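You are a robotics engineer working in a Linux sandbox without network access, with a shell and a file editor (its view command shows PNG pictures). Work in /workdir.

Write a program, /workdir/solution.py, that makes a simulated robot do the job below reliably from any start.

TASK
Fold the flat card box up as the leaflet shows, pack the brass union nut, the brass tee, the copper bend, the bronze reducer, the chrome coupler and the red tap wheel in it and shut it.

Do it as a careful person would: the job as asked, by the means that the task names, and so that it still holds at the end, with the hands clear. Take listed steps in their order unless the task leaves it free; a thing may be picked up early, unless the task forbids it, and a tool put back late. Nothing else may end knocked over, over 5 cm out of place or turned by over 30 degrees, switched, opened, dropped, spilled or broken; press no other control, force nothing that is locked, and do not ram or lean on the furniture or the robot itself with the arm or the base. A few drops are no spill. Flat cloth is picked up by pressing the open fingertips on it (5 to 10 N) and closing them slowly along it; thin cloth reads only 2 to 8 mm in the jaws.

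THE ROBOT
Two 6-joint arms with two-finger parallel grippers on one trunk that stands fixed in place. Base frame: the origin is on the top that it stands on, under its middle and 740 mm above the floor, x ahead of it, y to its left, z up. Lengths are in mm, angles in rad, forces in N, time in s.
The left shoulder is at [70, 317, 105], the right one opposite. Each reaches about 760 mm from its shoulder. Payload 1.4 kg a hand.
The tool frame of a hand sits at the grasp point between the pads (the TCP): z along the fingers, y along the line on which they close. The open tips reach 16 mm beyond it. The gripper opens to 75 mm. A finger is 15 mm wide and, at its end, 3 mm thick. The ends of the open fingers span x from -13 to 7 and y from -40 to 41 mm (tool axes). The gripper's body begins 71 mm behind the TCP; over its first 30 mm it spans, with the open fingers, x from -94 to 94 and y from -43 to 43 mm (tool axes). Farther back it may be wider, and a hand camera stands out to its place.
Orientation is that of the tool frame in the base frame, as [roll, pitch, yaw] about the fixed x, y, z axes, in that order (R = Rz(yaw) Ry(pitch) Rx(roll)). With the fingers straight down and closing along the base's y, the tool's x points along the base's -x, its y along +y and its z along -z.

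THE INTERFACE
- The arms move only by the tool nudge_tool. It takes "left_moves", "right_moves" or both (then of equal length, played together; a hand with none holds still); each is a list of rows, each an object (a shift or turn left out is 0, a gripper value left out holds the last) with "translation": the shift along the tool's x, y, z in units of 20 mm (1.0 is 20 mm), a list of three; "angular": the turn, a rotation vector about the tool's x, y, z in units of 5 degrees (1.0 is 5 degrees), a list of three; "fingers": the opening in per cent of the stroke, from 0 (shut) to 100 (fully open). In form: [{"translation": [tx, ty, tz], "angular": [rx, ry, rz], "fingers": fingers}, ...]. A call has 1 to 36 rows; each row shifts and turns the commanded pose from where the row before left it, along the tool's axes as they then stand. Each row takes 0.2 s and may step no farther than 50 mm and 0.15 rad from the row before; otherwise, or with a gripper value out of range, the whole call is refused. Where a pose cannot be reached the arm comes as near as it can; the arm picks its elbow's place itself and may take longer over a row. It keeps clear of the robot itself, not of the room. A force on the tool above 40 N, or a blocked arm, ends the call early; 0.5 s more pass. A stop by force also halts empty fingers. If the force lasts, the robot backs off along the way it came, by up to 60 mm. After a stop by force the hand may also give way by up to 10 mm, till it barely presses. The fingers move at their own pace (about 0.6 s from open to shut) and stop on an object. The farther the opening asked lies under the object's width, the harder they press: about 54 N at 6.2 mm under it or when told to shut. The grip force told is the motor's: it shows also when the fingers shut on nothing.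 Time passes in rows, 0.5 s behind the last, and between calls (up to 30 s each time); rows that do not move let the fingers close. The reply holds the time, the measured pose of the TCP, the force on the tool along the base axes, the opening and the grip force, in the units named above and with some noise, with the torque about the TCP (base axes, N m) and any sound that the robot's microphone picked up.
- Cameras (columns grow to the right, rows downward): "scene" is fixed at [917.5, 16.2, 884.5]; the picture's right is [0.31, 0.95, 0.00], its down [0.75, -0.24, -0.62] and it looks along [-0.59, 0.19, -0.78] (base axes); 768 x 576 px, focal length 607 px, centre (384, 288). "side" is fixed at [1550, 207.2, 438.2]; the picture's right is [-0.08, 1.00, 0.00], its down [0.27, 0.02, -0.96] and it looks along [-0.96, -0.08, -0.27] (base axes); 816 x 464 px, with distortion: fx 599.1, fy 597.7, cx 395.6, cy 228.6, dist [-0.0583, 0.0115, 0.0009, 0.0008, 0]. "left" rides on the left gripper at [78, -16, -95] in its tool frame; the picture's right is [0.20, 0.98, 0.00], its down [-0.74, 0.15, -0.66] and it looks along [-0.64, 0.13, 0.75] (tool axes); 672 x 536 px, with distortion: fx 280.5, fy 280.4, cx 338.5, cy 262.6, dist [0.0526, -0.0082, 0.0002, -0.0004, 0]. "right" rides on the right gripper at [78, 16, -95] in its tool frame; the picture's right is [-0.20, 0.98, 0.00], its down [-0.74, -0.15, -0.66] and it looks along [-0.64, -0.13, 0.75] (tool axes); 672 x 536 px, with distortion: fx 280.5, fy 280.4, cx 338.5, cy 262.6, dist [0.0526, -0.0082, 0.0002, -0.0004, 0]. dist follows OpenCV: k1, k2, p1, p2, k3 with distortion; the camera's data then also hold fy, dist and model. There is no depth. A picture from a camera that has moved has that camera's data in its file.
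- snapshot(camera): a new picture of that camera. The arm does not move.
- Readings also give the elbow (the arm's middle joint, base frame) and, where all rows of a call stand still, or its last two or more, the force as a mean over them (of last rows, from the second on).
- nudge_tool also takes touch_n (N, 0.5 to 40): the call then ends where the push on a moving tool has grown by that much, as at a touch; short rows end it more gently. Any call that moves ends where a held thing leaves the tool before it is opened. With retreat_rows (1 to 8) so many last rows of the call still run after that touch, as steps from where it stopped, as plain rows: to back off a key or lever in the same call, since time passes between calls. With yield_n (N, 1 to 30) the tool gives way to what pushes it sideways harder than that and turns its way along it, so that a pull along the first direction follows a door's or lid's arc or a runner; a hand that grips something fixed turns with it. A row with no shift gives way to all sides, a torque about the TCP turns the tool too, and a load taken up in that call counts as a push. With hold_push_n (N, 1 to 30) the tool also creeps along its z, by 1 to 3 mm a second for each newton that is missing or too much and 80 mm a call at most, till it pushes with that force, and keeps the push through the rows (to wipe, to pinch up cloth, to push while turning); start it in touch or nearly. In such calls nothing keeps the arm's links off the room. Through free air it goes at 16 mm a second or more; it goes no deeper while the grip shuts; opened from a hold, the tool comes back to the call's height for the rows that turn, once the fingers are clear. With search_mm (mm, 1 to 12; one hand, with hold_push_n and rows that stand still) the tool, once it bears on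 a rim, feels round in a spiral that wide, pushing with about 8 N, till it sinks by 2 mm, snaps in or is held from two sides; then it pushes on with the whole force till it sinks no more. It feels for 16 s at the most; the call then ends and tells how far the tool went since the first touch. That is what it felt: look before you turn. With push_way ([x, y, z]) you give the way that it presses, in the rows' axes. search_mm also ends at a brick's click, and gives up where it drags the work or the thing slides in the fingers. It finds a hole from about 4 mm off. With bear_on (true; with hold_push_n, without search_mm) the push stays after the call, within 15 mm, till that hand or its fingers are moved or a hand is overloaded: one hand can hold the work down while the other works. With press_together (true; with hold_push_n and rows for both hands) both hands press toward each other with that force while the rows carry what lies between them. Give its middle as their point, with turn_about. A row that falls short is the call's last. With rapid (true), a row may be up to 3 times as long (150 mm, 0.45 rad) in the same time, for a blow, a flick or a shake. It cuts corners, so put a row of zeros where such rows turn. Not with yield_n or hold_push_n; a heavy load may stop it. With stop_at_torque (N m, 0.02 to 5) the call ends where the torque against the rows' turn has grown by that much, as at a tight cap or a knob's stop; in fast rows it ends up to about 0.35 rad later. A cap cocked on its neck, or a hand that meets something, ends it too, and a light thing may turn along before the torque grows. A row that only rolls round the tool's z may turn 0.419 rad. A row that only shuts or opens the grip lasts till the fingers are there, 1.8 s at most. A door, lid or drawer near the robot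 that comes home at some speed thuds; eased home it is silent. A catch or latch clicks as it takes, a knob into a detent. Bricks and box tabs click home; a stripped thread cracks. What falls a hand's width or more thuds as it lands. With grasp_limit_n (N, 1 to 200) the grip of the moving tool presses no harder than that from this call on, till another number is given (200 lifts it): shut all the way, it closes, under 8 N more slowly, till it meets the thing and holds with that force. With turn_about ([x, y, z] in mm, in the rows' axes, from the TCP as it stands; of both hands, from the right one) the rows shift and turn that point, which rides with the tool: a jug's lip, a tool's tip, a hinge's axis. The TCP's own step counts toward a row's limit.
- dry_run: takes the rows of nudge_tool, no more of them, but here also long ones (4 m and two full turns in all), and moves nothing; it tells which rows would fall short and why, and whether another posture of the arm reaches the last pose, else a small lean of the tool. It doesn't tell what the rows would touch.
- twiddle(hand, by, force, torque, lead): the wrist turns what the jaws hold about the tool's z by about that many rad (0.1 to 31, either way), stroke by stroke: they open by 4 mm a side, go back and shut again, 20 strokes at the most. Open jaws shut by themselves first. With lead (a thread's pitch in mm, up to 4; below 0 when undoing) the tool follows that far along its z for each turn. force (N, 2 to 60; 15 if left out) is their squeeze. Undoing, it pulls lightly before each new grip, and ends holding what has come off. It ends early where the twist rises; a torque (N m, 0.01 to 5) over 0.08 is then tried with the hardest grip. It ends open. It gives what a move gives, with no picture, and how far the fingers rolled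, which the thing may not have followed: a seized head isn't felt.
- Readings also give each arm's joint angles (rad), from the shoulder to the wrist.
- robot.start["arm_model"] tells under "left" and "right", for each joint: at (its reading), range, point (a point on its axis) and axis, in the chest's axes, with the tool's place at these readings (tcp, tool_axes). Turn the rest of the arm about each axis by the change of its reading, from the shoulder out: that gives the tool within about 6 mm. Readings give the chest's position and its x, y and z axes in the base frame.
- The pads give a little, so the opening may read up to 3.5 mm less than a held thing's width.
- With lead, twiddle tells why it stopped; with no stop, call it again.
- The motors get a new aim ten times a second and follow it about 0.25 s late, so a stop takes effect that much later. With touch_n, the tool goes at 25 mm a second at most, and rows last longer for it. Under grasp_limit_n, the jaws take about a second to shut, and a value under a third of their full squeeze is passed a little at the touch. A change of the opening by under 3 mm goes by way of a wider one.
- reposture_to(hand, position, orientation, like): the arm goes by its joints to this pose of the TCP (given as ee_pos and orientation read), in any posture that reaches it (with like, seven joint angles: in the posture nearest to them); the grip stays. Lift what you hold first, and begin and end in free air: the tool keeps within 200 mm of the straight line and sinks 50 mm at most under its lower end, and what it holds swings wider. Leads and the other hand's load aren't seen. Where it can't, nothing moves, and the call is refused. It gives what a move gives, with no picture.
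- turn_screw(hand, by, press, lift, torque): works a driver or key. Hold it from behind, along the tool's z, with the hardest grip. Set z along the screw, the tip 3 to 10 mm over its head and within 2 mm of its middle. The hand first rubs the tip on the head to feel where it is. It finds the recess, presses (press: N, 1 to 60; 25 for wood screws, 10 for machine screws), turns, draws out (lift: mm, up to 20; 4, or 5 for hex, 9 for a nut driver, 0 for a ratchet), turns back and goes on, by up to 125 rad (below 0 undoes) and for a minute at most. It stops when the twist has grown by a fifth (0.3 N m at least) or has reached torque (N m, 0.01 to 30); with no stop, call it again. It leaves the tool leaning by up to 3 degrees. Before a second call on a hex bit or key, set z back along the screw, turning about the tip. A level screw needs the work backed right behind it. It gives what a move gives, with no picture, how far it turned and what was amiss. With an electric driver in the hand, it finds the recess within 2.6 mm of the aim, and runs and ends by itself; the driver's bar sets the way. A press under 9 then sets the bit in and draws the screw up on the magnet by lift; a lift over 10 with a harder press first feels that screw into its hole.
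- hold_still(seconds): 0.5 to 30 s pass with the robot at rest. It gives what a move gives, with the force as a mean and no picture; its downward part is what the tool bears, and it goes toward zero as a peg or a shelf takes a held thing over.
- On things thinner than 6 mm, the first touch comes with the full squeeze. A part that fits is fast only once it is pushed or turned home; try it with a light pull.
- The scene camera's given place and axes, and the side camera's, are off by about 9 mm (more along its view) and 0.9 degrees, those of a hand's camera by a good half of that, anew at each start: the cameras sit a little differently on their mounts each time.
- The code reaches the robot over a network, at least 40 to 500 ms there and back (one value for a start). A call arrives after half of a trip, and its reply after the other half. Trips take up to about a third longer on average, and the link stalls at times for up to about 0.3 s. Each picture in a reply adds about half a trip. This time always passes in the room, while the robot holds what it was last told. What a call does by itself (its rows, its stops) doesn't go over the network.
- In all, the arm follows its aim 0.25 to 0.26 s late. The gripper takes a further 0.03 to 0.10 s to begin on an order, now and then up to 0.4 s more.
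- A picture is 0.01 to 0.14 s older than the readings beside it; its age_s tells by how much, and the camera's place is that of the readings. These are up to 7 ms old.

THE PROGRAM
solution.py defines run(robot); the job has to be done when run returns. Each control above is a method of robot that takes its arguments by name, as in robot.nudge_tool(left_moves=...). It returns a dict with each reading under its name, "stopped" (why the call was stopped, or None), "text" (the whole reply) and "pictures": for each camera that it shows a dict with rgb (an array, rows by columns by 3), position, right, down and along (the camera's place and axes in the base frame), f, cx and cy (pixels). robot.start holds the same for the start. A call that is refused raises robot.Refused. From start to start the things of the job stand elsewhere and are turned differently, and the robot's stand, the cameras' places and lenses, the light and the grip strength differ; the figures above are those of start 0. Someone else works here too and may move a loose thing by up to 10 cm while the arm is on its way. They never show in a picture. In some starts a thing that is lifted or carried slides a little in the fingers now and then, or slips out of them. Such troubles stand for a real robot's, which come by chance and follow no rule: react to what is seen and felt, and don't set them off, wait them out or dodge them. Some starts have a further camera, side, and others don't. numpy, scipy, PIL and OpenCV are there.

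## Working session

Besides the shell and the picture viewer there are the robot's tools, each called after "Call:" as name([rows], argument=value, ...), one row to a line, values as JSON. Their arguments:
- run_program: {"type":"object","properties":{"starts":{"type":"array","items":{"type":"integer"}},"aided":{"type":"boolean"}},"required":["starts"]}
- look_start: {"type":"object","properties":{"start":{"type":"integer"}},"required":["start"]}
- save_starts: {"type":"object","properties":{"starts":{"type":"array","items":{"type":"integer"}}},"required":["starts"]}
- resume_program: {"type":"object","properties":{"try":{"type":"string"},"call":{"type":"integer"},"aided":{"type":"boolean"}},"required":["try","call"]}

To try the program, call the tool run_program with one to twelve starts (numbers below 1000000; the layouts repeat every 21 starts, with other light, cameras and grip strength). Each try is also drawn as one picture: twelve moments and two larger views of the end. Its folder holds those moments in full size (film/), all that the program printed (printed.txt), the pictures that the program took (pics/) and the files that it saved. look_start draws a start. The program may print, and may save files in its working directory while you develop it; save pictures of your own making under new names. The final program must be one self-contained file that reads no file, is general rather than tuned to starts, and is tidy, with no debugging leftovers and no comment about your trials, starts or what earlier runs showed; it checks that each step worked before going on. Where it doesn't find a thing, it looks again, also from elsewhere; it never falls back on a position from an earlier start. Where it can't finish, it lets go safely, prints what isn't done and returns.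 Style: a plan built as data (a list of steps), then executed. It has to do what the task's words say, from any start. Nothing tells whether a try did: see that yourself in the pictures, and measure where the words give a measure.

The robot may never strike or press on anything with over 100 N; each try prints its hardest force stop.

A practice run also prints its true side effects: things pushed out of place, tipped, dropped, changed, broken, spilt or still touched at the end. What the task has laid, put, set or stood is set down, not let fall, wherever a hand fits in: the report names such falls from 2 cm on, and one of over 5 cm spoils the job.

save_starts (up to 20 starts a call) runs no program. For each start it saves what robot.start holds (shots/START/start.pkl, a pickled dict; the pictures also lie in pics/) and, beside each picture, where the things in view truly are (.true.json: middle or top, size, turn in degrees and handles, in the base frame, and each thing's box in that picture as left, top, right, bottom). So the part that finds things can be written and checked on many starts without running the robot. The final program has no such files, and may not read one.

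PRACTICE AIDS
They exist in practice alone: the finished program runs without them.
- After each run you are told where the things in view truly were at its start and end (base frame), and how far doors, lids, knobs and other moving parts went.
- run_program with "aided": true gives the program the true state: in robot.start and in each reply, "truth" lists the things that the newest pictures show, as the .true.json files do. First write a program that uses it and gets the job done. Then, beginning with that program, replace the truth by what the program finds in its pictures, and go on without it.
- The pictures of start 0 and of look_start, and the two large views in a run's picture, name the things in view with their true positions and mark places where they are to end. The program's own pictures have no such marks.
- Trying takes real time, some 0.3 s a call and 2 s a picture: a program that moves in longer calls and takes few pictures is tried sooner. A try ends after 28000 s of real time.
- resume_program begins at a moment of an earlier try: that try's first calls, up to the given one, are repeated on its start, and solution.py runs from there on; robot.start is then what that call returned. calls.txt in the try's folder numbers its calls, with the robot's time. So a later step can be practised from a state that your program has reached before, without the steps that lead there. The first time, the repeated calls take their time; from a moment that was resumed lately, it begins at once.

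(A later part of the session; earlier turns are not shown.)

```bash
cd /workdir; cat src/a_core.py; cat src/b_box.py
```

```text
"""Fold a flat mailer box, pack six fittings in it and shut it.

Lengths are in mm, forces in N and angles in degrees, except for joint angles.
The pose of a hand is that of the point between the very ends of its fingers.
The box frame lies under the middle of the box's floor: x to its right, y to its lid, z up.
The table frame lies on the table's edge: x along it, y inward.
"""
import math
import re
from collections import namedtuple

import cv2
import numpy as np
from numpy.linalg import inv, norm
from scipy.ndimage import map_coordinates
from scipy.optimize import least_squares

HANDS = ("left", "right")


class Failed(Exception):
    """A step did not work."""


# ---------------------------------------------------------------- geometry

def sin(degrees):
    return np.sin(np.radians(degrees))


def cos(degrees):
    return np.cos(np.radians(degrees))


def unit(v):
    v = np.asarray(v, float)
    return v / np.maximum(norm(v, axis=-1, keepdims=True), 1e-9)


def compass(way):
    return np.array([cos(way), sin(way), 0.0])


def bearing(v):
    return math.degrees(math.atan2(v[1], v[0]))


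def wrap(angle, period=360):
    return (angle + period / 2) % period - period / 2


def rotation(vector):
    return cv2.Rodrigues(np.asarray(vector, float))[0]


def rotation_vector(R):
    w = np.array([R[2, 1] - R[1, 2], R[0, 2] - R[2, 0], R[1, 0] - R[0, 1]]) / 2
    c = (np.trace(R) - 1) / 2
    if norm(w) < 1e-6:
        return w if c > 0 else cv2.Rodrigues(np.ascontiguousarray(R))[0].ravel()
    return unit(w) * math.atan2(norm(w), c)


def turn(axis, degrees):
    return rotation(np.eye(3)["xyz".index(axis)] * math.radians(degrees))


def pose(position=(0, 0, 0), R=np.eye(3)):
    T = np.eye(4)
    T[:3, :3], T[:3, 3] = R, position
    return T


def shift(x=0, y=0, z=0):
    return pose([x, y, z])


def planar(x, y, yaw):
    return pose([x, y, 0], turn("z", yaw))


def yaw_of(T):
    return bearing(T[:3, 0])


def about(point, R):
    return pose(np.asarray(point) - R @ point, R)


def small_motion(x):
    """The pose for a shift in mm and a rotation vector in degrees."""
    return pose(x[:3], rotation(np.radians(x[3:])))


def apply(T, points):
    return np.asarray(points, float) @ T[:3, :3].T + T[:3, 3]


def blend(A, B, t):
    R = rotation(rotation_vector(B[:3, :3] @ A[:3, :3].T) * t) @ A[:3, :3]
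    return pose(A[:3, 3] * (1 - t) + B[:3, 3] * t, R)


def strides(A, B, step, angle):
    """How many strides of that length and that angle (rad) lie between two poses."""
    return max(norm(A[:3, 3] - B[:3, 3]) / step, norm(rotation_vector(A[:3, :3].T @ B[:3, :3])) / angle)


def upright(heading, pitch=0):
    """Fingers down, the camera looking along heading, the tips ahead of the wrist by pitch."""
    return turn("z", heading) @ turn("y", -pitch) @ np.diag([-1.0, 1, -1])


def leaning(heading, way, amount):
    """As upright, but with the fingers pointing toward the compass direction way by amount."""
    return rotation(math.radians(amount) * compass(way - 90)) @ upright(heading)


def pointing(z, x):
    """The fingers point along z, and the camera's side faces x as nearly as it can."""
    z = unit(z)
    x = unit(x - z * np.dot(x, z))
    return np.c_[x, np.cross(z, x), z]


# ---------------------------------------------------------------- the arms

TIP = shift(z=16)
JOINTS = [0, 1, 3, 4, 5, 6]
STIFFNESS = np.array([80, 80, 80, 10, 10, 10.0])                # N m per rad
STICTION = np.radians([0.36, 0.8, 0.8, 0.5, 0.4, 0.45])         # how far a joint trails its aim
LINK_MASS = np.array([1.4, 1.0, 0.45, 0.4, 0.7])
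FINGER_BALLS = np.array([(-2, 2, -3, 7), (-5, 3, -13, 11), (-11, 5, -26, 16), (-20, 7, -44, 25), (-30, 9, -64, 34.0)])
HAND_BALLS = np.array([(x, y, -95, 36.0) for x in (-20, -70) for y in (-20, 20)] + [(-44, 0, -140, 36), (-44, 0, -185, 36)])

# An arm's errors: joint offsets, sag per N m of weight, its foot's shift and tilt, its camera's shift and turn.
ERROR_MEAN = np.r_[np.zeros(6), 0, 0.08, 0.3, 0.45, 0.8, 0.4, np.zeros(11)]
ERROR_SPREAD = np.r_[[2.5] * 6, 0.01, 0.08, 0.2, 0.3, 0.5, 0.5, 8, 8, 4, 0.4, 0.4, [4.5] * 3, [0.5] * 3]


def reading(reply, hand):
    roll, pitch, yaw = np.degrees(reply[hand + "_orientation"])
    return pose(reply[hand + "_ee_pos"], turn("z", yaw) @ turn("y", pitch) @ turn("x", roll))


def camera_pose(picture):
    u, _, v = np.linalg.svd(np.array([picture["right"], picture["down"], picture["along"]], float).T)
    return pose(picture["position"], u @ v)


class Arm:
    """Kinematics of one arm, its measured errors, and what its soft joints were last told."""

    def __init__(self, name, start):
        model, chest = start["arm_model"][name], np.array(start["chest position"])
        self.name = name
        self.zero = np.array(model["at"])[JOINTS]
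        self.axes = unit(np.array(model["axis"])[JOINTS])
        self.points = np.array(model["point"])[JOINTS] + chest
        self.limits = np.array(model["range"])[JOINTS]
        u, _, v = np.linalg.svd(np.array(model["tool_axes"]).T)
        self.tool = pose(np.array(model["tcp"]) + chest, u @ v)
        self.mount = inv(reading(start, name) @ TIP) @ camera_pose(start["pictures"][name])
        self.foot = self.points[0] * [1, 1, 0]
        self.errors = ERROR_MEAN.copy()
        self.told = self.tool.copy()
        self.goal, self.push, self.drag = self.zero.copy(), np.zeros(3), np.zeros(6)

    def chain(self, q):
        """The TCP as the motors reckon it, and the joints' axes and places."""
        T, axes, points = np.eye(4), np.empty((6, 3)), np.empty((6, 3))
        for i, angle in enumerate(q - self.zero):
            axes[i], points[i] = T[:3, :3] @ self.axes[i], apply(T, self.points[i])
            T = T @ about(self.points[i], rotation(self.axes[i] * angle))
        return T @ self.tool, axes, points

    def weight_torque(self, q):
        T, axes, p = self.chain(q)
        centres = np.vstack([(p[1:4] + p[2:5]) / 2, p[5], apply(T, [-40, 0, -90])])
        borne = LINK_MASS * (np.arange(1, 6) >= np.arange(6)[:, None])
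        lever = ((centres - p[:, None]) * borne[..., None]).sum(1)
        return 9.81e-3 * (lever[:, 0] * axes[:, 1] - lever[:, 1] * axes[:, 0])

    def true_chain(self, q, errors=None):
        e = self.errors if errors is None else errors
        T, axes, points = self.chain(q + np.radians(e[:6] + e[6:12] * self.weight_torque(q)))
        return small_motion(np.r_[e[12:17], 0]) @ T @ TIP, axes, points + e[12:15]

    def tip(self, q, errors=None):
        return self.true_chain(q, errors)[0]

    def true_mount(self, errors=None):
        return self.mount @ small_motion((self.errors if errors is None else errors)[17:])

    def balls(self, q, width):
        """Balls (x, y, z, radius) that cover the arm and its hand; the last one is the camera."""
        T, _, p = self.true_chain(q)
        finger = FINGER_BALLS + [0, width / 2, 0, 0]
        hand = np.vstack([finger, finger * [1, -1, 1, 1], HAND_BALLS, [*self.mount[:3, 3] - [0, 0, 8], 24]])
        hand[:, :3] = apply(T, hand[:, :3])
        links = np.vstack([np.linspace(p[i], p[i + 1], n) for i, n in ((0, 2), (1, 7), (2, 7), (3, 3))])
        return np.vstack([np.c_[links, np.full(len(links), 38)], hand])

    def ideal_joints(self, T):
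        wrist = apply(T, [-44, 0, -182.2]) - self.points[0]
        azimuth = math.atan2(wrist[1], wrist[0])
        R = rotation([0, 0, -azimuth]) @ T[:3, :3]
        pitch, side = math.atan2(R[0, 2], R[2, 2]) % (2 * np.pi), math.asin(np.clip(R[1, 2], -1, 1))
        x = math.hypot(wrist[0], wrist[1]) - 20 - 74 * math.sin(pitch)
        z = wrist[2] - 40.9 - 74 * math.cos(pitch)
        upper, lower = 264, 252.3
        bend = math.acos(np.clip((x * x + z * z - upper ** 2 - lower ** 2) / (2 * upper * lower), -1, 1))
        shoulder = math.atan2(x, z) - math.atan2(lower * math.sin(bend), upper + lower * math.cos(bend))
        elbow = bend + 0.2402
        R = rotation([side, 0, 0]) @ rotation([0, -pitch, 0]) @ R
        k = 1 if self.name == "right" else -1
        return np.array([k * azimuth, shoulder, elbow, pitch - shoulder - elbow,
                         np.pi / 2 - k * side, k * math.atan2(R[1, 0], R[0, 0])])

    def solve(self, T):
        """Joints for a pose, and by how much they miss it; the hand tilts outward where it must."""
        low, high = self.limits[:, 0] + 0.03, self.limits[:, 1] - 0.03
        across = compass(bearing(T[:3, 3] - self.foot) - 90)
        for tilt in np.arange(0, 45, 0.5):
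            aim = pose(T[:3, 3], rotation(across * math.radians(tilt)) @ T[:3, :3])
            q = self.ideal_joints(aim)
            if q[3] > high[3] + 0.15 or q[2] < 0.3:
                continue
            for _ in range(4):
                q = self.ideal_joints(aim @ inv(self.tip(q)) @ self.chain(q)[0] @ TIP)
            if q[3] <= high[3] - 0.02 and q[2] > 0.55:
                break
        q = np.clip(q, low, high)
        return q, strides(self.tip(q), T, 1, math.radians(1))

    def row(self, q, push):
        """The row that brings the joints to q while the fingertips push with that force."""
        T, axes, points = self.true_chain(q)
        self.drag = np.clip(self.drag + (q - self.goal) / math.radians(0.15), -1, 1)
        self.goal, self.push = q, push
        torque = np.cross(axes, T[:3, 3] - points) @ push / 1000
        move = inv(self.told) @ self.chain(q + self.drag * STICTION + torque / STIFFNESS)[0]
        move = blend(np.eye(4), move, 1 / max(1, strides(np.eye(4), move, 49, 0.148)))
        self.told = self.told @ move
        return {"translation": (move[:3, 3] / 20).tolist(),
                "angular": (np.degrees(rotation_vector(move[:3, :3])) / 5).tolist()}


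# ---------------------------------------------------------------- the box

CARD = 3.0
Panel = namedtuple("Panel", "parent hinge axis outline")


def mirrored(outline):
    return [(-x, y) for x, y in outline[::-1]]


def whole(right_half):
    return right_half + mirrored(right_half)


def pair(name, parent, hinge, axis, outline):
    """A panel on the right and its mirror image on the left."""
    return {"right " + name: Panel(parent.replace("*", "right"), hinge, axis, outline),
            "left " + name: Panel(parent.replace("*", "left"), (-hinge[0], hinge[1]),
                                  (axis[0], -axis[1]), mirrored(outline))}


PANELS = {
    "floor": Panel(None, None, None, whole([(96.5, -69.2), (96.5, 68.9)])),
    **pair("side", "floor", (96.5, 0), (0, -1), [(96.5, -66.5), (141.6, -66.5), (141.6, 66.5), (96.5, 66.5)]),
    **pair("front ear", "* side", (0, -65.8), (-1, 0),
           [(99.8, -65.8), (99.8, -123.4), (129.5, -123.4), (139.4, -104), (139.4, -65.8)]),
    **pair("back ear", "* side", (0, 65.8), (1, 0),
           [(100, 65.8), (139.9, 65.8), (139.9, 100), (130, 118.8), (100, 118.8)]),
    "front wall": Panel("floor", (0, -69.2), (-1, 0), whole([(97.5, -114.3), (97.5, -69.2)])),
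    "wall top": Panel("front wall", (0, -114.3), (-1, 0), whole([(96.5, -121), (96.5, -114.3)])),
    "inner wall": Panel("wall top", (0, -121), (-1, 0), whole(
        [(36, -162.4), (36, -165.4), (70, -165.4), (70, -162.4), (90.5, -162.4), (93.5, -121)])),
    "back wall": Panel("floor", (0, 68.9), (1, 0), whole([(96.7, 68.9), (96.7, 113.9)])),
    "lid": Panel("back wall", (0, 113.9), (1, 0), whole([(91.8, 113.9), (91.8, 241.9)])),
    **pair("wing", "lid", (91.8, 0), (0, -1),
           [(91.8, 119), (98, 121), (109, 130), (122, 146), (129.5, 161), (129.5, 221), (93.5, 236), (91.8, 236)]),
    "flap": Panel("lid", (0, 241.9), (1, 0), whole([(87, 241.9), (77.5, 280)])),
}
SLOT = [(34.7, -63.9), (34.7, -59.5), (71.5, -59.5), (71.5, -63.9)]


def panel_poses(angles):
    """Where each panel lies in the box frame when the creases are folded by these angles."""
    poses = {}
    for name, panel in PANELS.items():
        poses[name] = np.eye(4)
        if panel.parent:
            R = rotation(math.radians(angles.get(name, 0)) * np.array([*panel.axis, 0.0]))
            poses[name] = poses[panel.parent] @ about([*panel.hinge, CARD / 2], R)
    return poses


def carried_by(name):
    """A panel and all that hang on it."""
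    return [name] + [n for child, p in PANELS.items() if p.parent == name for n in carried_by(child)]


def within(outline, points):
    a = np.array(outline, float)
    b = np.roll(a, -1, 0)
    x, y = points[:, :1], points[:, 1:2]
    spans = (a[:, 1] > y) != (b[:, 1] > y)
    slope = (b[:, 0] - a[:, 0]) / np.where(b[:, 1] == a[:, 1], 1, b[:, 1] - a[:, 1])
    return (spans & (x < a[:, 0] + (y - a[:, 1]) * slope)).sum(1) % 2 == 1


def rim_of(name, spacing=5):
    """Points along a panel's rim, the ways out of it, and the crease that each lies on, if any."""
    points, outward = [], []
    for outline in [PANELS[name].outline] + ([SLOT, mirrored(SLOT)] if name == "floor" else []):
        for a, b in zip(np.array(outline), np.roll(outline, -1, 0)):
            n = int(norm(b - a) / spacing + 0.3)
            points += [[*(a + (b - a) * (i + 0.5) / n), CARD / 2] for i in range(n)]
            outward += [np.cross(unit([*(b - a), 0]), [0, 0, 1])] * n
    points, outward = np.array(points), np.array(outward)
    crease = np.full(len(points), "", object)
    for other, panel in PANELS.items():
        if name == panel.parent or other == PANELS[name].parent:
            crease[within(panel.outline, points + outward)] = other if name == panel.parent else name
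    return points, outward, crease


RIMS = {name: rim_of(name) for name in PANELS}
Edges = namedtuple("Edges", "points outward flat")


def visible_edges(view, frame, angles, panels=PANELS):
    """The edges of those panels that the view shows, in the box frame."""
    poses, eye = panel_poses(angles), apply(inv(frame), view.pose[:3, 3])
    found = []
    for name in panels:
        points, outward, crease = RIMS[name]
        keep = np.array([not c or abs(angles.get(c, 0)) > 35 for c in crease])
        height = apply(inv(poses[name]), eye)[2] - CARD / 2
        face = apply(poses[name], points[keep] + [0, 0, math.copysign(CARD / 2, height)])
        seen = np.ones(len(face), bool)
        for other, T in poses.items():
            if other != name:
                a, b = apply(inv(T), eye) - [0, 0, CARD / 2], apply(inv(T), face) - [0, 0, CARD / 2]
                t = a[2] / (a[2] - b[:, 2] + 1e-9)
                seen &= ~((t > 0) & (a[2] * b[:, 2] < -0.5 * abs(a[2])) & within(PANELS[other].outline, a + (b - a) * t[:, None]))
        flat = (crease[keep] == "") & (poses[name][2, 2] > 0.95)
        found.append(Edges(face[seen], outward[keep][seen] @ poses[name][:3, :3].T, flat[seen]))
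        found[-1] += (np.cross(poses[name][:3, 2], found[-1].outward),)
    points, outward, flat, along = (np.concatenate(x) for x in zip(*found))
    keep = view.shows(apply(frame, points))
    return points[keep], outward[keep], along[keep], flat[keep]
```

```bash
cd /workdir; cat ex.py
```

```text
from mot2 import *
def drag(g,u=-55,v=35):
    RL=hand(-90)
    g.joint(left=mk([300,230,190],hand(-20,15))) if 0 else None
    for i in range(4):
        G=inv(g.B)@TAB@mk([u,v,0]); d=G[:2,3]; yaw=np.degrees(np.arctan2(G[1,0],G[0,0]))
        if np.linalg.norm(d)<4 and abs(yaw)<2: break
        (g.joint if i==0 else g.go)(left=mk([0,70,30],RL))
        g.go(left=[mk([0,70,6],RL),(mk([0,70,3],RL),[0,0,-4])],step=15)
        E=G@mk([0,70,3],RL); m=E[:3,3]-[0,70,3]; n=np.linalg.norm(m); E[:3,3]+=m/n*min(n*.2+5,n)
        g.go(left=(E,[0,0,-4]+m/n*1.5),step=14); g.dj('left')
        g.go(left=[E,mk([0,0,27])@E],step=14)
        g.rebox()
def side(g,s):
    "s=-1 left wall by the right hand; s=+1 right wall by the left hand"
    h,o=('right','left') if s<0 else ('left','right'); way=0 if s<0 else 180; w=38; pitch=5 if s<0 else 22
    def dn(a): c,sn=np.cos(D(a)),np.sin(D(a)); return np.array([-s*c,0,-sn]),np.array([-s*sn,0,c])
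    def P(a):
        af=np.clip(a,45,85); d,n=dn(a); df,nf=dn(af); y=np.interp(a,[20,90],[-58,-45]); hinge=np.array([s*96.5,y,1.5])
        tip=hinge-45*d-1.5*n+22*df if a<=45 else hinge-np.interp(a,[45,90,135],[23,27,32])*d-np.interp(a,[90,135],[1.5,3])*n
        Fn=np.interp(a,[0,5,10,20,45,80,95,135],[0,2,3.5,4,4,5,6.5,7.5]); Fr=np.interp(a,[0,5,10,20,30,45,90,135],[0,3,5,4,2.5,0,0,-3])
        return mk(tip+w/2*nf,lean(-90,way,90-af)@rot('y',-pitch)),Fn*n+Fr*d
    RO=lean(-90,-140,33) if s<0 else lean(-80,0,33); at=[-s*15,10]
    g.go(**{o:[mk(at+[70],RO),mk(at+[6],RO),(mk(at+[3],RO),[0,0,-24])]},grip={o:0}); g.dj(o)
    g.joint(**{h:mk([s*50,-5,60])@P(0)[0]},grip={h:w})
    g.go(**{h:[mk([s*30,0,0])@P(0)[0],P(0)[0]]},step=15); g.dj(h)
    g.go(**{h:[P(a) for a in (3,5,8,10,15,20,25,30,35,40,45)]},step=6); g.dj(h); g.snap(h)
    g.go(**{h:[P(a) for a in range(55,96,10)]},step=8); g.dj(h); g.snap(h)
    g.go(**{h:[P(a) for a in range(105,136,10)]},step=8); g.wait(3); g.dj(h); g.snap(h)
    g.go(**{h:[P(a)[0] for a in (115,95,80)]+[P(80)[0]@mk([0,0,-45])]},step=12); g.snap(h)
def ear(g,s,e):
    "e=-1 front, +1 back"
    h='right' if s<0 else 'left'; way=0 if s<0 else 180
    def P(b,z=None,r=34):
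        d=np.array([-s*np.sin(D(b)),e*np.cos(D(b)),0]); n=np.array([-s*np.cos(D(b)),-e*np.sin(D(b)),0])
        R=lean(90*e,way,np.interp(b,[30,90],[18,8])); off=7; zz=16; F=np.interp(b,[-20,0,20,90,150,170],[0,2,1.5,1,1.5,2.5])
        if s>0 and e>0:
            R=lean(np.interp(b,[60,135],[175,225]),np.interp(b,[20,110],[180,270]),np.interp(b,[20,100],[35,15])); off=np.interp(b,[20,70],[13,7]); r=36
        if s>0 and e<0:
            R=lean(-90,180,np.interp(b,[40,110],[30,0]))@rot('y',-20); r=np.interp(b,[40,110],[44,38]); off=np.interp(b,[40,90,130],[7,13,9]); zz=np.interp(b,[40,90],[16,22]); F+=np.interp(b,[-20,0],[0,.5])
        return mk(np.array([s*np.interp(b,[0,90,150],[96,99,102]),e*65.8,z or zz])+r*d-off*n,R),n*F
    g.joint(**{h:P(-40,75)[0]},grip={h:0}); g.go(**{h:P(-40)[0]},step=25)
    g.go(**{h:[P(b) for b in range(-20,71,10)]},step=8); g.dj(h); g.snap(h)
    g.go(**{h:[P(b) for b in range(80,131 if e<0 else 171,10)]},step=8); g.wait(2); g.dj(h); g.snap(h)
    g.go(**{h:[P(105)[0],P(95,70)[0]] if e<0 else [P(135)[0],P(110)[0],P(100,70)[0]]},step=15); g.snap(h)
def nudge(g,s):
    h='right' if s<0 else 'left'; R=(inv(g.B)@g.arm[h].aim())[:3,:3]
    g.go(**{h:[mk([s*135,0,70],R),mk([s*135,0,25],R),mk([s*105,0,25],R),mk([s*135,0,70],R)]},step=20); g.snap(h)
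def release(g,h,up=70):
    T=inv(g.B)@g.arm[h].aim(); g.go(**{h:[T,mk([0,0,up])@T]})
def sides(g):
    side(g,-1); g.mark('ls')
    release(g,'left'); g.go(left=mk([120,40,90],lean(-90,-140,30))); g.rebox()
    side(g,1); g.mark('rs')

def ears(g):
    RO=lean(-80,0,30); g.go(right=[mk([-15,10,10],RO),mk([-45,0,10],RO),(mk([-45,0,3],RO),[0,0,-18])])
    g.rebox('left'); ear(g,1,1); ear(g,1,-1); nudge(g,1); g.mark('re')
    g.go(left=mk([90,40,90],lean(-90,-140,30)))
    release(g,'right'); g.go(right=mk([-130,30,80],lean(0,0,15))); g.rebox()
    RO=lean(-90,-140,30); g.go(left=[mk([10,10,70],RO),mk([10,10,6],RO),(mk([10,10,3],RO),[0,0,-20])])
    ear(g,-1,1); ear(g,-1,-1); nudge(g,-1); g.mark('le')

def frame(z,x):
    z=np.array(z,float)/np.linalg.norm(z); x=np.array(x,float); x-=z*(x@z); x/=np.linalg.norm(x); return np.c_[x,np.cross(z,x),z]
def front(g,X=-10):
    RO=lean(-150,-90,38); T=inv(g.B)@g.arm['left'].aim()
    g.go(left=[T,mk([0,0,12])@T,mk([5,22,15],RO),(mk([5,22,3],RO),[0,0,-24])]); g.dj('left')
    def dn(a): c,sn=np.cos(D(a)),np.sin(D(a)); return np.array([0,-c,sn]),np.array([0,sn,c])
    def P(a):
        af=np.interp(a,[40,90],[40,80]); d,n=dn(a); df,nf=dn(af); hinge=np.array([X,-69.2,1.5])
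        R=frame(-df+[np.interp(a,[40,90],[.55,.15]),0,0],nf)
        tip=hinge+93*d-1.5*n-22*df-4*nf if a<=40 else hinge+71*d-1.5*n-4*nf
        return mk(tip,R),n*np.interp(a,[0,5,15,25,90],[0,2,3.5,2.5,3.5])-d*np.interp(a,[0,5,15,30,40],[0,2,3,1,0])
    g.joint(right=mk([-170,-120,110],lean(-60,30,20)),grip=dict(right=0))
    g.joint(right=mk([0,-45,40])@P(0)[0])
    g.go(right=[mk([0,-40,0])@P(0)[0],P(0)[0]],step=18); g.dj('right'); g.snap('right')
    g.go(right=[P(a) for a in (3,5,8,10,15,20,25,30,35,40)],step=8); g.dj('right'); g.snap('right')
    g.go(right=[P(a) for a in range(50,96,10)],step=10); g.wait(1); g.dj('right'); g.snap('right')
    g.go(right=[P(70)[0],mk([0,-45,10])@P(45)[0]],step=20); g.snap('right')
    g.mark('fu')
def over(g,X=-10,w=42):
    def dn(a): c,sn=np.cos(D(a)),np.sin(D(a)); return np.array([0,-c,sn]),np.array([0,sn,c])
    def P(c,fw,Fn=0,Fy=0,w=w,r=31):
        d,n=dn(c); R=lean(0,90,np.interp(c,[185,235],[12,0]))
        H2=np.array([X,-69.2,1.5])+45.1*dn(min(c,fw))[0]+6.7*dn(min(c,180))[0]
        tip=H2+r*d-1.5*n-R[:,1]*np.interp(c,[150,200],[3.5,0])
        return mk(tip-R[:,1]*w/2,R),n*Fn+[0,Fy,0]
    def show(p): print('aim',p[0][:3,3]); g.dj('right'); g.snap('right')
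    g.go(right=mk([0,-40,0])@P(45,90,w=58)[0],grip=dict(right=58))
    for W in ([(45,90),(60,90,1),(90,95,3),(110,98,6),(130,100,7),(150,101,6),(160,100,6.5)],[(162,90,7,-3),(164,78,7,-3)],[(170,68,7,-2.5),(185,68,8,0)],[(165,65),(130,55)]):
        W=[P(*p,w=58,r=33) for p in W]; g.go(right=W,step=7); show(W[-1])
    g.mark('p1')
    W=[P(130,55)]; g.go(right=W,grip=dict(right=w))
    W=[P(140,72,1.5),P(160,82,3),P(178,86,5,0)]; g.go(right=W,step=6); show(W[-1])
    W=[P(190,87,10,-1),P(205,89,10,0)]; g.go(right=W,step=5); show(W[-1])
    W=[P(220,89,8,2,38)]; g.go(right=W,step=5,grip=dict(right=38)); show(W[-1])
    g.mark('ov')
    for c,ww in ((235,28),(250,18)):
        p=P(c,90,6,4,ww); g.go(right=p,grip=dict(right=ww),step=4); show(p)
    g.go(right=mk([X,-66,14],hand(0)),grip=dict(right=0)); g.wait(1); g.tell(); g.snap('right'); g.snap('left')
    g.mark('cl')
    g.grip(right=30); g.snap('right')

def dnf(a): c,sn=np.cos(D(a)),np.sin(D(a)); return np.array([0,-c,sn]),np.array([0,sn,c])
def fork(g,X=-33,w=6):
    def P(fw,c,w=w,F=0,back=0,mid=False):
        d,n=dnf(fw); df,nf=dnf(c); R=lean(0,90,90-c)@rot('y',-np.interp(c,[45,100],[25,0]))
        tip=np.array([X,-69.2,1.5])+43*d+(0 if mid else 1.5)*n+back*df
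        return mk(tip-(0 if mid else w/2)*nf,R),-F*n
    def show(p): print('aim',p[0][:3,3]); g.dj('right'); g.snap('right')
    RO=lean(-100,-90,30); g.go(left=[mk([9,32,3],lean(-150,-90,38)),mk([9,32,15],RO),mk([0,95,15],RO),(mk([0,95,3],RO),[0,0,-20])])
    g.go(right=mk([0,0,-12])@P(48,48,back=80,mid=True)[0],grip=dict(right=50))
    p=P(48,48,back=70,mid=True); g.go(right=p); show(p)
    p=P(48,48,mid=True); g.go(right=p,step=15); g.grip(right=w); show(p)
    for W in ([(45,65,w,4),(35,85,w,6)],[(28,110,w,6),(26,130,w,6)]):
        W=[P(*p) for p in W]; g.go(right=W,step=6,turn=.06); g.wait(1.5); show(W[-1])
    W=[P(35,115,w,2),P(45,105)]; g.go(right=W,step=10); show(W[-1])
    g.go(right=P(45,105,back=60,mid=True),grip=dict(right=42),step=15); g.snap('right')
    g.mark('fk')
def lock(g,X=-10,w=44):
    def P(c,fw,Fn=0,Fy=0,w=w,r=35):
        d,n=dnf(c); R=lean(0,90,np.interp(c,[185,225],[15,0]))
        H2=np.array([X,-69.2,1.5])+45.1*dnf(fw)[0]+6.7*dnf(min(c,180))[0]
        tip=H2+r*d-1.5*n-R[:,1]*np.interp(c,[150,200],[3.5,0])
        return mk(tip-R[:,1]*w/2,R),n*Fn+[0,Fy,0]
    def show(p): print('aim',p[0][:3,3]); g.dj('right'); g.snap('right')
    g.go(right=[mk([0,-25,50])@P(95,42)[0],mk([0,-25,0])@P(95,42)[0]],grip=dict(right=w))
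    for W in ([(95,42),(115,58,1.4),(138,70,2.2),(156,75,3,-.7),(170,76,4.5,-1.2),(180,78,6,-1.5)],[(190,82,10,0),(205,85,12,1.5)]):
        W=[P(*p) for p in W]; g.go(right=W,step=6); show(W[-1])
    g.go(right=(mk([X,-54,12],hand(0)),[0,0,-8]),grip=dict(right=34),step=6)
    g.mark('ov')
    for i in range(3):
        g.go(right=(mk([X,-64,12],hand(0)),[0,0,-2]),grip=dict(right=9),step=4); g.wait(.5); g.tell(); g.snap('right')
        g.go(right=(mk([X,-59,6],hand(0)),[0,0,-8]),grip=dict(right=24),step=3); g.wait(.5); g.tell(); g.snap('right')
        if g.atb('right')[2]<12: break
    g.go(right=(mk([X,-65,6],hand(0)),[0,0,-3]),grip=dict(right=8),step=1.5); g.wait(.5); g.tell(); g.snap('right')
    g.grip(right=22); g.go(right=mk([X,-63,60],hand(0)),step=15); g.grip(right=0); g.snap('right')
    g.go(right=[mk([X,-65,50],hand(0)),(mk([X,-65,48],hand(0)),[0,0,-20])],step=5); g.wait(.5); g.dj('right')
    g.go(right=mk([X,-65,62],hand(0))); g.snap('right')
    g.mark('pr')

from boxm import poses
def grasp(tip,way,flip):
    z=np.array([np.cos(D(way)),np.sin(D(way)),0]); return mk([*tip,1.5],frame(z,flip*np.array([z[1],-z[0],0])))
def about(p,R): return mk(np.array(p)-R@p,R)
HOLD=mk([-20,-65.8,12],hand(0))
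def shift(g,u,v,yaw):
    B=TAB@mk([u,v,0],rot('z',yaw)); g.go(right=(inv(g.B)@B@HOLD,[0,0,-1]),step=12,turn=.08); g.B=B; g.go(right=(HOLD,[0,0,-5])); g.dj('right'); g.rebox('right')
def take(g,u=-45,v=82,yaw=0):
    release(g,'left',30); g.joint(left=mk([150,170,120],lean(-60,-110,35)),grip=dict(left=70))
    g.go(right=mk([0,0,55])@HOLD,grip=dict(right=36)); g.go(right=HOLD,step=15); g.grip(right=4); g.dj('right')
    shift(g,u,v,yaw)
def lift(g,tilt=15):
    G=grasp((110,202),-110,1); R=(poses({'bw':55})['rw']@G)[:3,:3]; up=(poses({'bw':55})['rw'])[:3,2]; w=70
    T=about([0,-70.7,0],rot('x',tilt))
    g.go(right=T@HOLD,step=10,turn=.06); g.dj('right')
    def P(T,a,back=0,F=0):
        edge=(T@[112,229,0,1])[:3]; d=R[:,2] if a<55 else -T[:3,1]
        return mk(edge+d*27-R[:,2]*back-up*back*.0+up*w/2,R),T[:3,2]*F
    p=P(T,15)[0]; 
    g.joint(left=mk([0,30,20])@p@mk([0,0,-30]),grip=dict(left=w)); g.snap('left')
    g.go(left=mk([0,8,-6])@p,step=15); g.snap('left')
    g.go(right=[about([0,-70.7,0],rot('x',tilt/2))@HOLD,(HOLD,[0,0,-6])],left=[P(about([0,-70.7,0],rot('x',tilt/2))@poses({'bw':14})['rw'],20,F=2),P(poses({'bw':28})['rw'],28,F=2.3)],step=8,turn=.06); g.dj('left'); g.snap('left')
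    g.go(left=[P(poses({'bw':a})['rw'],a,F=2.3) for a in (40,55,70,82,94)],step=15); g.wait(1.5); g.dj('left'); g.dj('right'); g.snap('left'); g.snap('scene')
    g.go(left=[P(poses({'bw':a})['rw'],a,F=F) for a,F in ((80,1),(65,0))],step=15)
    g.go(left=poses({'bw':50})['rw']@G,step=15); g.snap('left'); g.mark('up')
def wing(g,s,bw=36,low=32,top=146):
    k='rw' if s>0 else 'lw'; G=grasp((s*108,205),-90-s*40,s); lead=10 if s>0 else 18
    P=lambda a,b=None:poses({'bw':np.interp(a,[lead,90],[bw,low]) if b is None else b,k:a})[k]@G
    if s<0:
        shift(g,-10,62,-32)
        g.joint(left=P(lead)@mk([0,0,-45]),grip=dict(left=66)); g.snap('left')
    g.go(left=P(lead),step=15,grip=dict(left=30) if s>0 else {}); g.snap('left'); g.grip(left=0); g.dj('left'); g.snap('left')
    g.go(left=[P(a) for a in np.linspace(lead,90,6)],turn=.12)
    g.go(left=[P(a) for a in (105,120,135,top)],turn=.12); g.wait(2.5); g.dj('left'); g.snap('left')
    g.go(left=[P(a) for a in (140,120,105)]+[P(82,low+3)],turn=.14); g.grip(left=24)
    g.go(left=P(82,low+3)@mk([0,0,-50])); g.snap('left'); g.mark(k)
def flap(g,bw=34,low=12,top=110):
    G=grasp((45,257),-90+22,1); P=lambda a,b=None:poses({'bw':np.interp(a,[15,110],[bw,low]) if b is None else b,'lf':a})['lf']@G
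    g.joint(left=P(15)@mk([0,0,-55]),grip=dict(left=60)); g.snap('left')
    g.go(left=P(15),step=15); g.grip(left=0); g.dj('left'); g.snap('left')
    g.go(left=[P(a) for a in np.linspace(15,top,8)[1:]],turn=.1); g.wait(2); g.dj('left'); g.snap('left')
    g.go(left=[P(a) for a in (90,75,60)],turn=.14); g.grip(left=30)
    g.go(left=P(60)@mk([0,0,-55])); g.snap('left'); g.mark('lf')

ITEMS=[('red tap wheel',[(a,38,0,0) for a in range(0,180,15)],(0,36)),
('bronze reducer',[(a,29,0,0) for a in (30,90,150)],(-52,36)),
('brass union nut',[(a,31,0,0) for a in (30,90,150)],(52,36)),
('brass tee',[(90,31,0,0),(0,44,0,0)],(0,-17)),
('chrome coupler',[(90,23,0,0),(0,38,0,0)],(-52,-17)),
('copper bend',[(0,36,0,-2),(90,36,-2,0)],(52,-17))]
def pickpose(arm,c,yaw,opts):
    az=np.degrees(np.arctan2(c[1]-300,c[0]-60)); best=None
    for a,w,x,y in opts:
        head=az+(yaw+a-az)%180-90; head=az+((yaw+a+90)-az+90)%180-90
        if abs(head-az)>70: continue
        for pitch in range(15,41,5):
            R=hand(head,pitch); p=np.array([*c[:2],0])+rot('z',yaw)@[x,y,0]+[0,0,13]; G=mk(p,R)@mk([4,0,6]); G[2,3]=6.5
            ok=True
            for dz in (0,45):
                q,e=arm.ik(mk([0,0,dz])@G); ok&=e<1 and arm.tilt==0
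            if ok:
                cost=pitch+abs(head-az)*.15+w*.5
                if best is None or cost<best[0]: best=(cost,G,w,pitch,head-az,(x,y))
                break
    return best
def park(g):
    g.grip(right=30); g.go(right=[mk([0,0,55])@HOLD,mk([-190,-170,110],hand(20,10))])
def pack(g,T):
    Bi=inv(g.B); RP=hand(-90,15)
    for name,opts,slot in ITEMS:
        t=T[name]; _,G,w,pitch,dh,off=pickpose(g.arm['left'],t['centre'],t['yaw'],opts); G=Bi@G; print(name,w,pitch,round(dh))
        g.go(left=[mk([150,10,75],hand(-60,20)),mk([0,0,60])@G],grip=dict(left=w+14),step=40,turn=.12); g.snap('left',0)
        g.go(left=[mk([0,0,22])@G,G],step=12); g.grip(left=0); g.dj('left'); print('   w',g.r['left_gripper_width'])
        g.go(left=mk([0,0,42])@G,step=15); g.snap('left',0)
        S=mk([slot[0],slot[1]-3,5],RP)
        g.go(left=[mk([150,10,58],hand(-60,20)),mk([0,0,57])@S],step=35,turn=.12)
        g.go(left=[mk([0,0,15])@S,(S,[0,0,-1])],step=12); g.dj('left'); g.grip(left=w+7); g.go(left=mk([0,0,65])@S,step=20); g.snap('left',0)
    g.mark('pk')

def shut(g,X=0):
    RL=lean(0,-90,30); j=np.array([0,-np.cos(D(30)),np.sin(D(30))]); f=RL[:,2]
    RR=lean(0,90,45); k=np.array([0,.707,.707]); w=19
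    def L(A,r=98,F=None,Fy=0):
        T=poses(dict(bw=min(A,90),lid=max(A-90,0)))['lid']; n=T[:3,2]
        C=(T@[X,113.9+r,0,1])[:3] if A>55 else (T@[X,243,0,1])[:3]+20*f-5*j
        if F is None: F=np.interp(A,[25,90,100],[.5,2,275/r])
        return mk(C-np.interp(A,[140,170],[3.5,-3.5])*j,RL),n*F+[0,Fy,0]
    def R(th,ph,F=0,r=28):
        T=poses(dict(bw=90,lid=90-th,lf=ph))['lf']
        return mk((T@[X,241.9+r,0,1])[:3]-(w/2+3)*k,RR),T[:3,2]*F
    def show(t):
        print(t); g.dj('left'); g.dj('right'); g.snap('right')
    STOP=mk(np.array([X,-70.7,40])+w/2*k,RR)
    def W(A,back=0):
        R=lean(0,-90,np.interp(A,[0,25],[52,45])); E=(poses(dict(bw=A))['lid']@[X,243,0,1])[:3]+np.interp(A,[0,25],[0,20])*R[:,2]
        return mk(E+[0,3+back,0 if A else 4],R),np.array([0,-.5,.3])*(back==0)
    g.go(left=[mk([0,120,110],hand(-50,20)),mk([0,0,80])@W(0,35)[0],W(0,35)[0]],grip=dict(left=0))
    g.joint(right=mk([0,-30,20])@STOP,grip=dict(right=w)); g.go(right=STOP,step=10)
    g.go(left=[W(0),W(8),W(16),W(25),W(35)]+[L(A) for A in (45,55,70,80,90)],step=12); show(90)
    g.go(left=[L(A) for A in (100,110,120,130,135,142)],right=(STOP,[0,1.5,0]),step=12); show(142); g.mark('sw')
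    g.go(right=[mk([0,-42,20])@STOP,mk([0,-35,12])@R(38,58)[0],mk([0,0,12])@R(38,58)[0]],step=20); show('over')
    g.go(right=[R(38,58),R(35,75,2.5),R(31,92,4.5)],left=[L(142),L(145,Fy=-1),L(149,Fy=-2)],step=6); show('92')
    g.go(right=[R(26,102,5.5),R(21,106,6),R(18,106,6)],left=[L(154,Fy=-2.5),L(159,Fy=-2.5),L(162,F=3.5,Fy=-2.5)],step=5); show('entry'); g.mark('en')
    g.go(left=L(171,F=5,Fy=-2.5),step=3); show('in')
    g.go(right=[STOP,mk([0,-30,25])@STOP],left=L(172,F=5,Fy=-1),step=10); show('free')
    g.go(left=L(180,F=15,Fy=-2),step=3); show('down'); g.wait(4); show('press'); g.mark('sh')
    release(g,'left',90); show('let go'); g.wait(5); show('later'); g.snap('left')

def tipback(g,a): g.go(right=(about([0,70.4,0],rot('x',-a))@HOLD,[0,0,-3]),step=12,turn=.08)
def sweep(g,k,d=48,gap=19,ln=20):
    way,head,hinge={'rw':(0,-90,(91.8,185)),'lw':(180,-90,(-91.8,185)),'lf':(90,0,(0,241.9))}[k]
    o=np.array([np.cos(D(way)),np.sin(D(way)),0]); j=o*np.cos(D(ln))+[0,0,np.sin(D(ln))]; R=lean(head,way,ln)
    P=lambda w,z=4.2:mk(np.array([*hinge,z])-d*o+j*w/2,R)
    g.joint(left=P(75,105),grip=dict(left=75)); g.snap('left')
    g.go(left=[P(75,15),P(75),(P(75),[0,0,-15])],step=15); g.dj('left')
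    g.go(left=(P(gap),[0,0,-17]),grip=dict(left=(75,gap)),step=3.5); g.wait(1.5); g.dj('left'); g.tell(); g.snap('left')
    g.go(left=(P(65),[0,0,-10]),grip=dict(left=(gap,65)),step=5); g.go(left=[P(65),P(65,90)]); g.snap('left')
```

```bash
cd /workdir; cat mot2.py; cat solution.py
```

```text
import re, numpy as np, pickle, time, os, math, cv2
D=np.radians
def rv(v): return cv2.Rodrigues(np.asarray(v,float))[0]
def lg(R):
    w=np.array([R[2,1]-R[1,2],R[0,2]-R[2,0],R[1,0]-R[0,1]])/2; s=np.linalg.norm(w); c=(np.trace(R)-1)/2
    if s<1e-6: return w if c>0 else cv2.Rodrigues(np.ascontiguousarray(R))[0].ravel()
    return w/s*math.atan2(s,c)
def rot(ax,deg): return rv(np.eye(3)['xyz'.index(ax)]*D(deg))
def mk(p,R=np.eye(3)):
    T=np.eye(4); T[:3,:3]=R; T[:3,3]=p; return T
inv=np.linalg.inv
DOWN=np.diag([-1.,1,-1])
def hand(head,pitch=0,roll=0):
    "heading = way the camera looks; pitch>0 fingers lean forward; roll>0 fingers lean to the left"
    return rot('z',head)@rot('y',-pitch)@rot('x',roll)@DOWN
def lean(head,way,amount):
    "heading as in hand(); fingers point toward compass direction way by amount degrees"
    return rv(D(amount)*np.array([np.sin(D(way)),-np.cos(D(way)),0]))@hand(head)
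def read(r,h):
    a=np.degrees(r[h+'_orientation']); return mk(r[h+'_ee_pos'],rot('z',a[2])@rot('y',a[1])@rot('x',a[0]))
def joints(r,h): return np.array(r[h+'_joint angles'])[[0,1,3,4,5,6]]
def lerp(A,B,t): return mk(A[:3,3]*(1-t)+B[:3,3]*t,rv(lg(B[:3,:3]@A[:3,:3].T)*t)@A[:3,:3])
def span(A,B,step,turn): return max(np.linalg.norm(A[:3,3]-B[:3,3])/step,np.linalg.norm(lg(A[:3,:3].T@B[:3,:3]))/turn)
H=('left','right')
np.set_printoptions(precision=1,suppress=True,linewidth=200)
TIP=mk([0,0,16]); KP=np.array([80,80,80,10,10,10.])
class Arm:
    def __init__(s,name,start):
        m=start['arm_model'][name]; chest=np.array(start['chest position']); s.name=name
        k=[0,1,3,4,5,6]
        s.at=np.array(m['at'])[k]; s.ax=np.array(m['axis'])[k]; s.ax/=np.linalg.norm(s.ax,axis=1)[:,None]
        s.pt=np.array(m['point'])[k]+chest; s.rng=np.array(m['range'])[k]
        u,_,v=np.linalg.svd(np.array(m['tool_axes']).T); s.T0=mk(np.array(m['tcp'])+chest,u@v)
        s.x=np.zeros(23); s.lag=D([.36,.8,.8,.5,.4,.45]); s.side=np.zeros(6)
        s.cmd=s.fk(s.at)[0]; s.want=s.at.copy()
    def fk(s,q):
        T=np.eye(4); A=np.empty((6,3));P=np.empty((6,3))
        for i,(a,p,d) in enumerate(zip(s.ax,s.pt,np.asarray(q)-s.at)):
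            A[i]=T[:3,:3]@a;P[i]=T[:3,:3]@p+T[:3,3]
            R=rv(a*d); T=T@mk(p-R@p,R)
        return T@s.T0,A,P
    def grav(s,q):
        T,A,P=s.fk(q)
        c=np.array([(P[1]+P[2])/2,(P[2]+P[3])/2,(P[3]+P[4])/2,P[5],(T@[-40,0,-90,1])[:3]]); m=np.array([1.4,1,.45,.4,.7])
        d=((c[None]-P[:,None])*(m*(np.arange(1,6)>=np.arange(6)[:,None]))[...,None]).sum(1)
        return 9.81e-3*(d[:,0]*A[:,1]-d[:,1]*A[:,0])
    def true(s,q,x=None):
        x=s.x if x is None else x
        T,A,P=s.fk(q+D(x[:6]+x[6:12]*s.grav(q)))
        B=mk(x[12:15],rv(D([x[15],x[16],0])))
        return B@T@mk(x[17:20],rv(D(x[20:23])))@TIP,A,P+x[12:15]
    def solve(s,G):
        W=(G@[-44,0,-182.2,1])[:3]-s.pt[0]; az=math.atan2(W[1],W[0]); R=rv([0,0,-az])@G[:3,:3]
        phi=math.atan2(R[0,2],R[2,2])%(2*np.pi); side=math.asin(R[1,2])
        x,z=math.hypot(W[0],W[1])-20-74*math.sin(phi),W[2]-40.9-74*math.cos(phi); d=math.hypot(x,z)
        bend=math.acos(np.clip((d*d-264**2-252.3**2)/(2*264*252.3),-1,1))
        q2=math.atan2(x,z)-math.atan2(252.3*math.sin(bend),264+252.3*math.cos(bend)); q3=bend+.2402
        R=rv([side,0,0])@rv([0,-phi,0])@R
        k=1 if s.name=='right' else -1
        return np.array([k*az,q2,q3,phi-q2-q3,np.pi/2-k*side,k*math.atan2(R[1,0],R[0,0])])
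    def ik(s,G,q=None):
        lo,hi=s.rng[:,0]+.03,s.rng[:,1]-.03
        for tilt in np.arange(0,45,.5):
            N=G; q=s.solve(G)
            if tilt:
                W=G[:3,3]-s.pt[0]; n=np.array([W[1],-W[0],0]); N=mk(G[:3,3],rv(n/np.linalg.norm(n)*D(tilt))@G[:3,:3]); q=s.solve(N)
            if q[3]>hi[3]+.15 or q[2]<.3: continue
            for i in range(4): q=s.solve(N@inv(s.true(q)[0])@s.fk(q)[0]@TIP)
            if q[3]<=hi[3]-.02 and q[2]>.55: break
        q=np.clip(q,lo,hi); T=s.true(q)[0]; s.tilt=tilt
        return q,np.linalg.norm(T[:3,3]-G[:3,3])+100*np.linalg.norm(lg(T[:3,:3]@N[:3,:3].T))
    def jac(s,q):
        T,A,P=s.true(q); return np.cross(A,T[:3,3]-P).T/1000
    def row(s,q,still=False):
        F=q[6:] if len(q)>6 else np.zeros(3); q=q[:6]; s.F=F
        if not still: s.side=np.clip(s.side+(q-s.want)/D(.15),-1,1)
        s.want=q; s.qc=q+s.side*s.lag+s.jac(q).T@F/KP; G=s.fk(s.qc)[0]; d=inv(s.cmd)@G; s.cmd=G
        k=max(1,np.linalg.norm(d[:3,3])/49,np.linalg.norm(lg(d[:3,:3]))/.148)
        if k>1: s.cmd=G@inv(d); d=lerp(np.eye(4),d,1/k); s.cmd=s.cmd@d
        return {'translation':(d[:3,3]/20).tolist(),'angular':(lg(d[:3,:3])/D(5)).tolist()}
    def aim(s): return s.true(s.want)[0]
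class Rig:
    def __init__(s,robot,resume=None):
        s.robot=robot; s.r=robot.start; s.log=[]; s.calls=0; s.B=np.eye(4); s.marks={}
        if resume:
            s.arm,s.B,s.calls=pickle.load(open('/workdir/runs/'+resume[0]+'/marks.pkl','rb'))[resume[1]]
        else: s.arm={h:Arm(h,s.r) for h in H}
    def mark(s,name):
        s.marks[name]=pickle.loads(pickle.dumps((s.arm,s.B,s.calls))); pickle.dump(s.marks,open('marks.pkl','wb')); print('MARK',name,'call',s.calls,'t',s.r['clock'])
    def at(s,h): return s.arm[h].true(joints(s.r,h))[0]
    def atb(s,h): return (inv(s.B)@s.at(h))[:3,3]
    def play(s,paths,grip={},still=False,**kw):
        n=max(len(p) for p in paths.values())
        i=0
        while i<n:
            a={}
            for h,p in paths.items():
                rows=[s.arm[h].row(p[min(j,len(p)-1)],still) for j in range(i,min(n,i+36))]
                if h in grip:
                    w=np.linspace(*grip[h],n+1)[1:] if isinstance(grip[h],tuple) else [grip[h]]*n
                    for j,r in enumerate(rows): r['fingers']=float(w[i+j])/0.75
                a[h+'_moves']=rows
            s.r=s.robot.nudge_tool(**a,**kw); s.calls+=1
            short=[l for l in s.r['text'].split('\n') if not l.startswith(('left_','right_','chest','clock')) and 'joints allow' not in l and 'so far' not in l]
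            if short: print('!!',short)
            if s.r['stopped'] and 'left the tool' in s.r['stopped']:
                for h in H:
                    a=s.arm[h]; a.cmd=read(s.r,h)
                    if h not in paths: paths={**paths,h:[np.r_[a.want,a.F]]}
                i+=max(int(re.search(r'row (\d+)',s.r['text']).group(1))-1,0); continue
            if s.r['stopped'] or any('reach' in l for l in short):
                for h in paths: s.arm[h].cmd=read(s.r,h); s.arm[h].want=joints(s.r,h); s.arm[h].side*=0
                s.snap('scene'); s.save(); raise SystemError('stopped')
            i+=36
        return True
    def go(s,step=30,turn=0.10,grip={},opt={},**way):
        way={h:[(x if isinstance(x,tuple) else (x,np.zeros(3))) for x in (w if isinstance(w,list) else [w])] for h,w in way.items()}
        way={h:[(s.B@x,s.B[:3,:3]@F) for x,F in w] for h,w in way.items()}
        paths={h:[s.arm[h].want] for h in way}; cur={h:(s.arm[h].aim(),getattr(s.arm[h],'F',np.zeros(3))) for h in way}; worst=0; tilt=0
        for k in range(max(len(w) for w in way.values())):
            nxt={h:w[min(k,len(w)-1)] for h,w in way.items()}
            n=max(1,int(np.ceil(max(span(cur[h][0],nxt[h][0],step,turn)+np.linalg.norm(cur[h][1]-nxt[h][1])/3 for h in way)-1e-6)))
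            for h in way:
                for i in range(n):
                    t=(i+1)/n; q,e=s.arm[h].ik(lerp(cur[h][0],nxt[h][0],t),paths[h][-1][:6]); paths[h].append(np.r_[q,cur[h][1]*(1-t)+nxt[h][1]*t]); worst=max(worst,e); tilt=max(tilt,s.arm[h].tilt)
            cur=nxt
        if worst>1 or tilt: print('ik short by %.1f, tilt %.0f'%(worst,tilt))
        return s.play({h:p[1:] for h,p in paths.items()},grip,**opt)
    def dj(s,h):
        a=s.arm[h]; q=joints(s.r,h); J=a.jac(q); tau=(a.qc-q)*KP; w=1/(a.lag*KP)
        F=np.linalg.lstsq(J.T*w[:,None],tau*w,rcond=None)[0]
        print('  ',h[0],'Fj',F@s.B[:3,:3],'told',-np.array(s.r[h+'_contact_force'])@s.B[:3,:3],'at',s.atb(h))
    def joint(s,grip={},**goal):
        qs={h:s.arm[h].ik(s.B@G)[0] for h,G in goal.items()}
        for n in range(1,80):
            paths={h:[s.arm[h].want+(q-s.arm[h].want)*i/n for i in range(n+1)] for h,q in qs.items()}
            if all(span(s.arm[h].fk(a)[0],s.arm[h].fk(b)[0],42,.13)<1 for h,p in paths.items() for a,b in zip(p,p[1:])): break
        return s.play({h:p[1:] for h,p in paths.items()},grip)
    def settle(s,*hs):
        for h in hs:
            a=s.arm[h]; e=a.want-joints(s.r,h); big=np.abs(e)>D(.12)
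            a.side=np.where(big,np.where(np.sign(e)==np.sign(a.side),a.side+e/a.lag,np.sign(e)*.9),a.side)
        s.play({h:[s.arm[h].want] for h in hs},still=True)
    def grip(s,**g): return s.play({h:[s.arm[h].want] for h in g},g)
    def tell(s,t=''):
        print(t,*['| %s at %s aim %s F %s w %.1f'%(h[0],s.atb(h),(inv(s.B)@s.arm[h].aim())[:3,3],s.r[h+'_contact_force'],s.r[h+'_gripper_width']) for h in H])
    def snap(s,c,show=True):
        r=s.robot.snapshot(camera=c); p=r['pictures'][c]; s.calls+=1
        s.log.append(dict(cam=c,pic=p,r={k:v for k,v in s.r.items() if k not in('pictures',)},tip={h:s.at(h) for h in H},truth=r.get('truth'),B=s.B.copy()))
        s.truth={t['name']:t for t in r.get('truth') or []}
        if show:
            b=s.truth.get('flat card box',{}); T={k[14:]:t for k,t in s.truth.items()}
            for k in ('right lid wing','left lid wing'):
                if k in T: print('    lidabs %.0f'%np.degrees(np.arctan2(abs(T[k]['axis'][2]),(np.array(T[k]['axis'])@s.B[:3,1])*np.sign(T[k]['axis'][2] or 1))),end=''); break
            if 'lid' in T: print('    bw %.0f'%np.degrees(np.arctan2(T['lid']['pivot'][2]-1.5,(np.array(T['lid']['pivot'])-b['centre'])@s.B[:3,1]-68.9)),end='')
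            print('   ',c[0],*[round(x) for x in b.get('centre',[])],b.get('yaw'),b.get('tilt'),' '.join('%s=%.0f'%(''.join(w[0] for w in n[14:].split()) if n!='flat card box lid' else 'lid',t['now'])+('(%.0f)'%(90-np.degrees(np.arcsin(np.hypot(*t['axis'][:2])))) if 'front ear' in n else '') for n,t in s.truth.items() if abs(t.get('now',0))>1 and not(s.calls>150 and any(w in n for w in ('front','side','ear')))))
        return p
    def rebox(s,c='scene'):
        s.snap(c); b=s.truth['flat card box']; s.B=mk([*b['centre'][:2],0],rot('z',b['yaw'])); print('   table frame',(inv(TAB)@s.B)[:2,3],b['yaw']-45)
    def wait(s,t): s.r=s.robot.hold_still(seconds=t); s.calls+=1
    def save(s): pickle.dump(s.log,open('log.pkl','wb'))
def dev0(g):
    g.arm['left'].x=np.r_[[0,-.67,-1.63,-2.8,1.77,-4.12],[0,.05,.44,.52,.43,.75],[-10.36,-5.91,1.48,.38,.13],np.zeros(6)]
    g.arm['right'].x=np.r_[[.77,-2.17,.48,.66,1.59,2.39],[0,.1,.13,.41,1.29,.07],[7.17,3.44,-3.77,.24,-.19],np.zeros(6)]
    g.B=mk([254.6,144.3,0],rot('z',40))
TAB=mk([(254.6+301.3)/2**.5,(254.6-301.3)/2**.5,0],rot('z',45))
def rebox(g,c='scene'):
    g.snap(c); T=g.truth; b=T['flat card box']; yaw=b['yaw']
    g.B=mk([*b['centre'][:2],0],rot('z',yaw)); print('box in table frame',(inv(TAB)@g.B)[:2,3],yaw-45)
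import sys; sys.path.insert(0,'/workdir')
from ex import *
def run(robot):
    g=Rig(robot,('041_start0','pk')); g.rebox('left')
    shut(g)
    g.snap('scene'); g.save()
```

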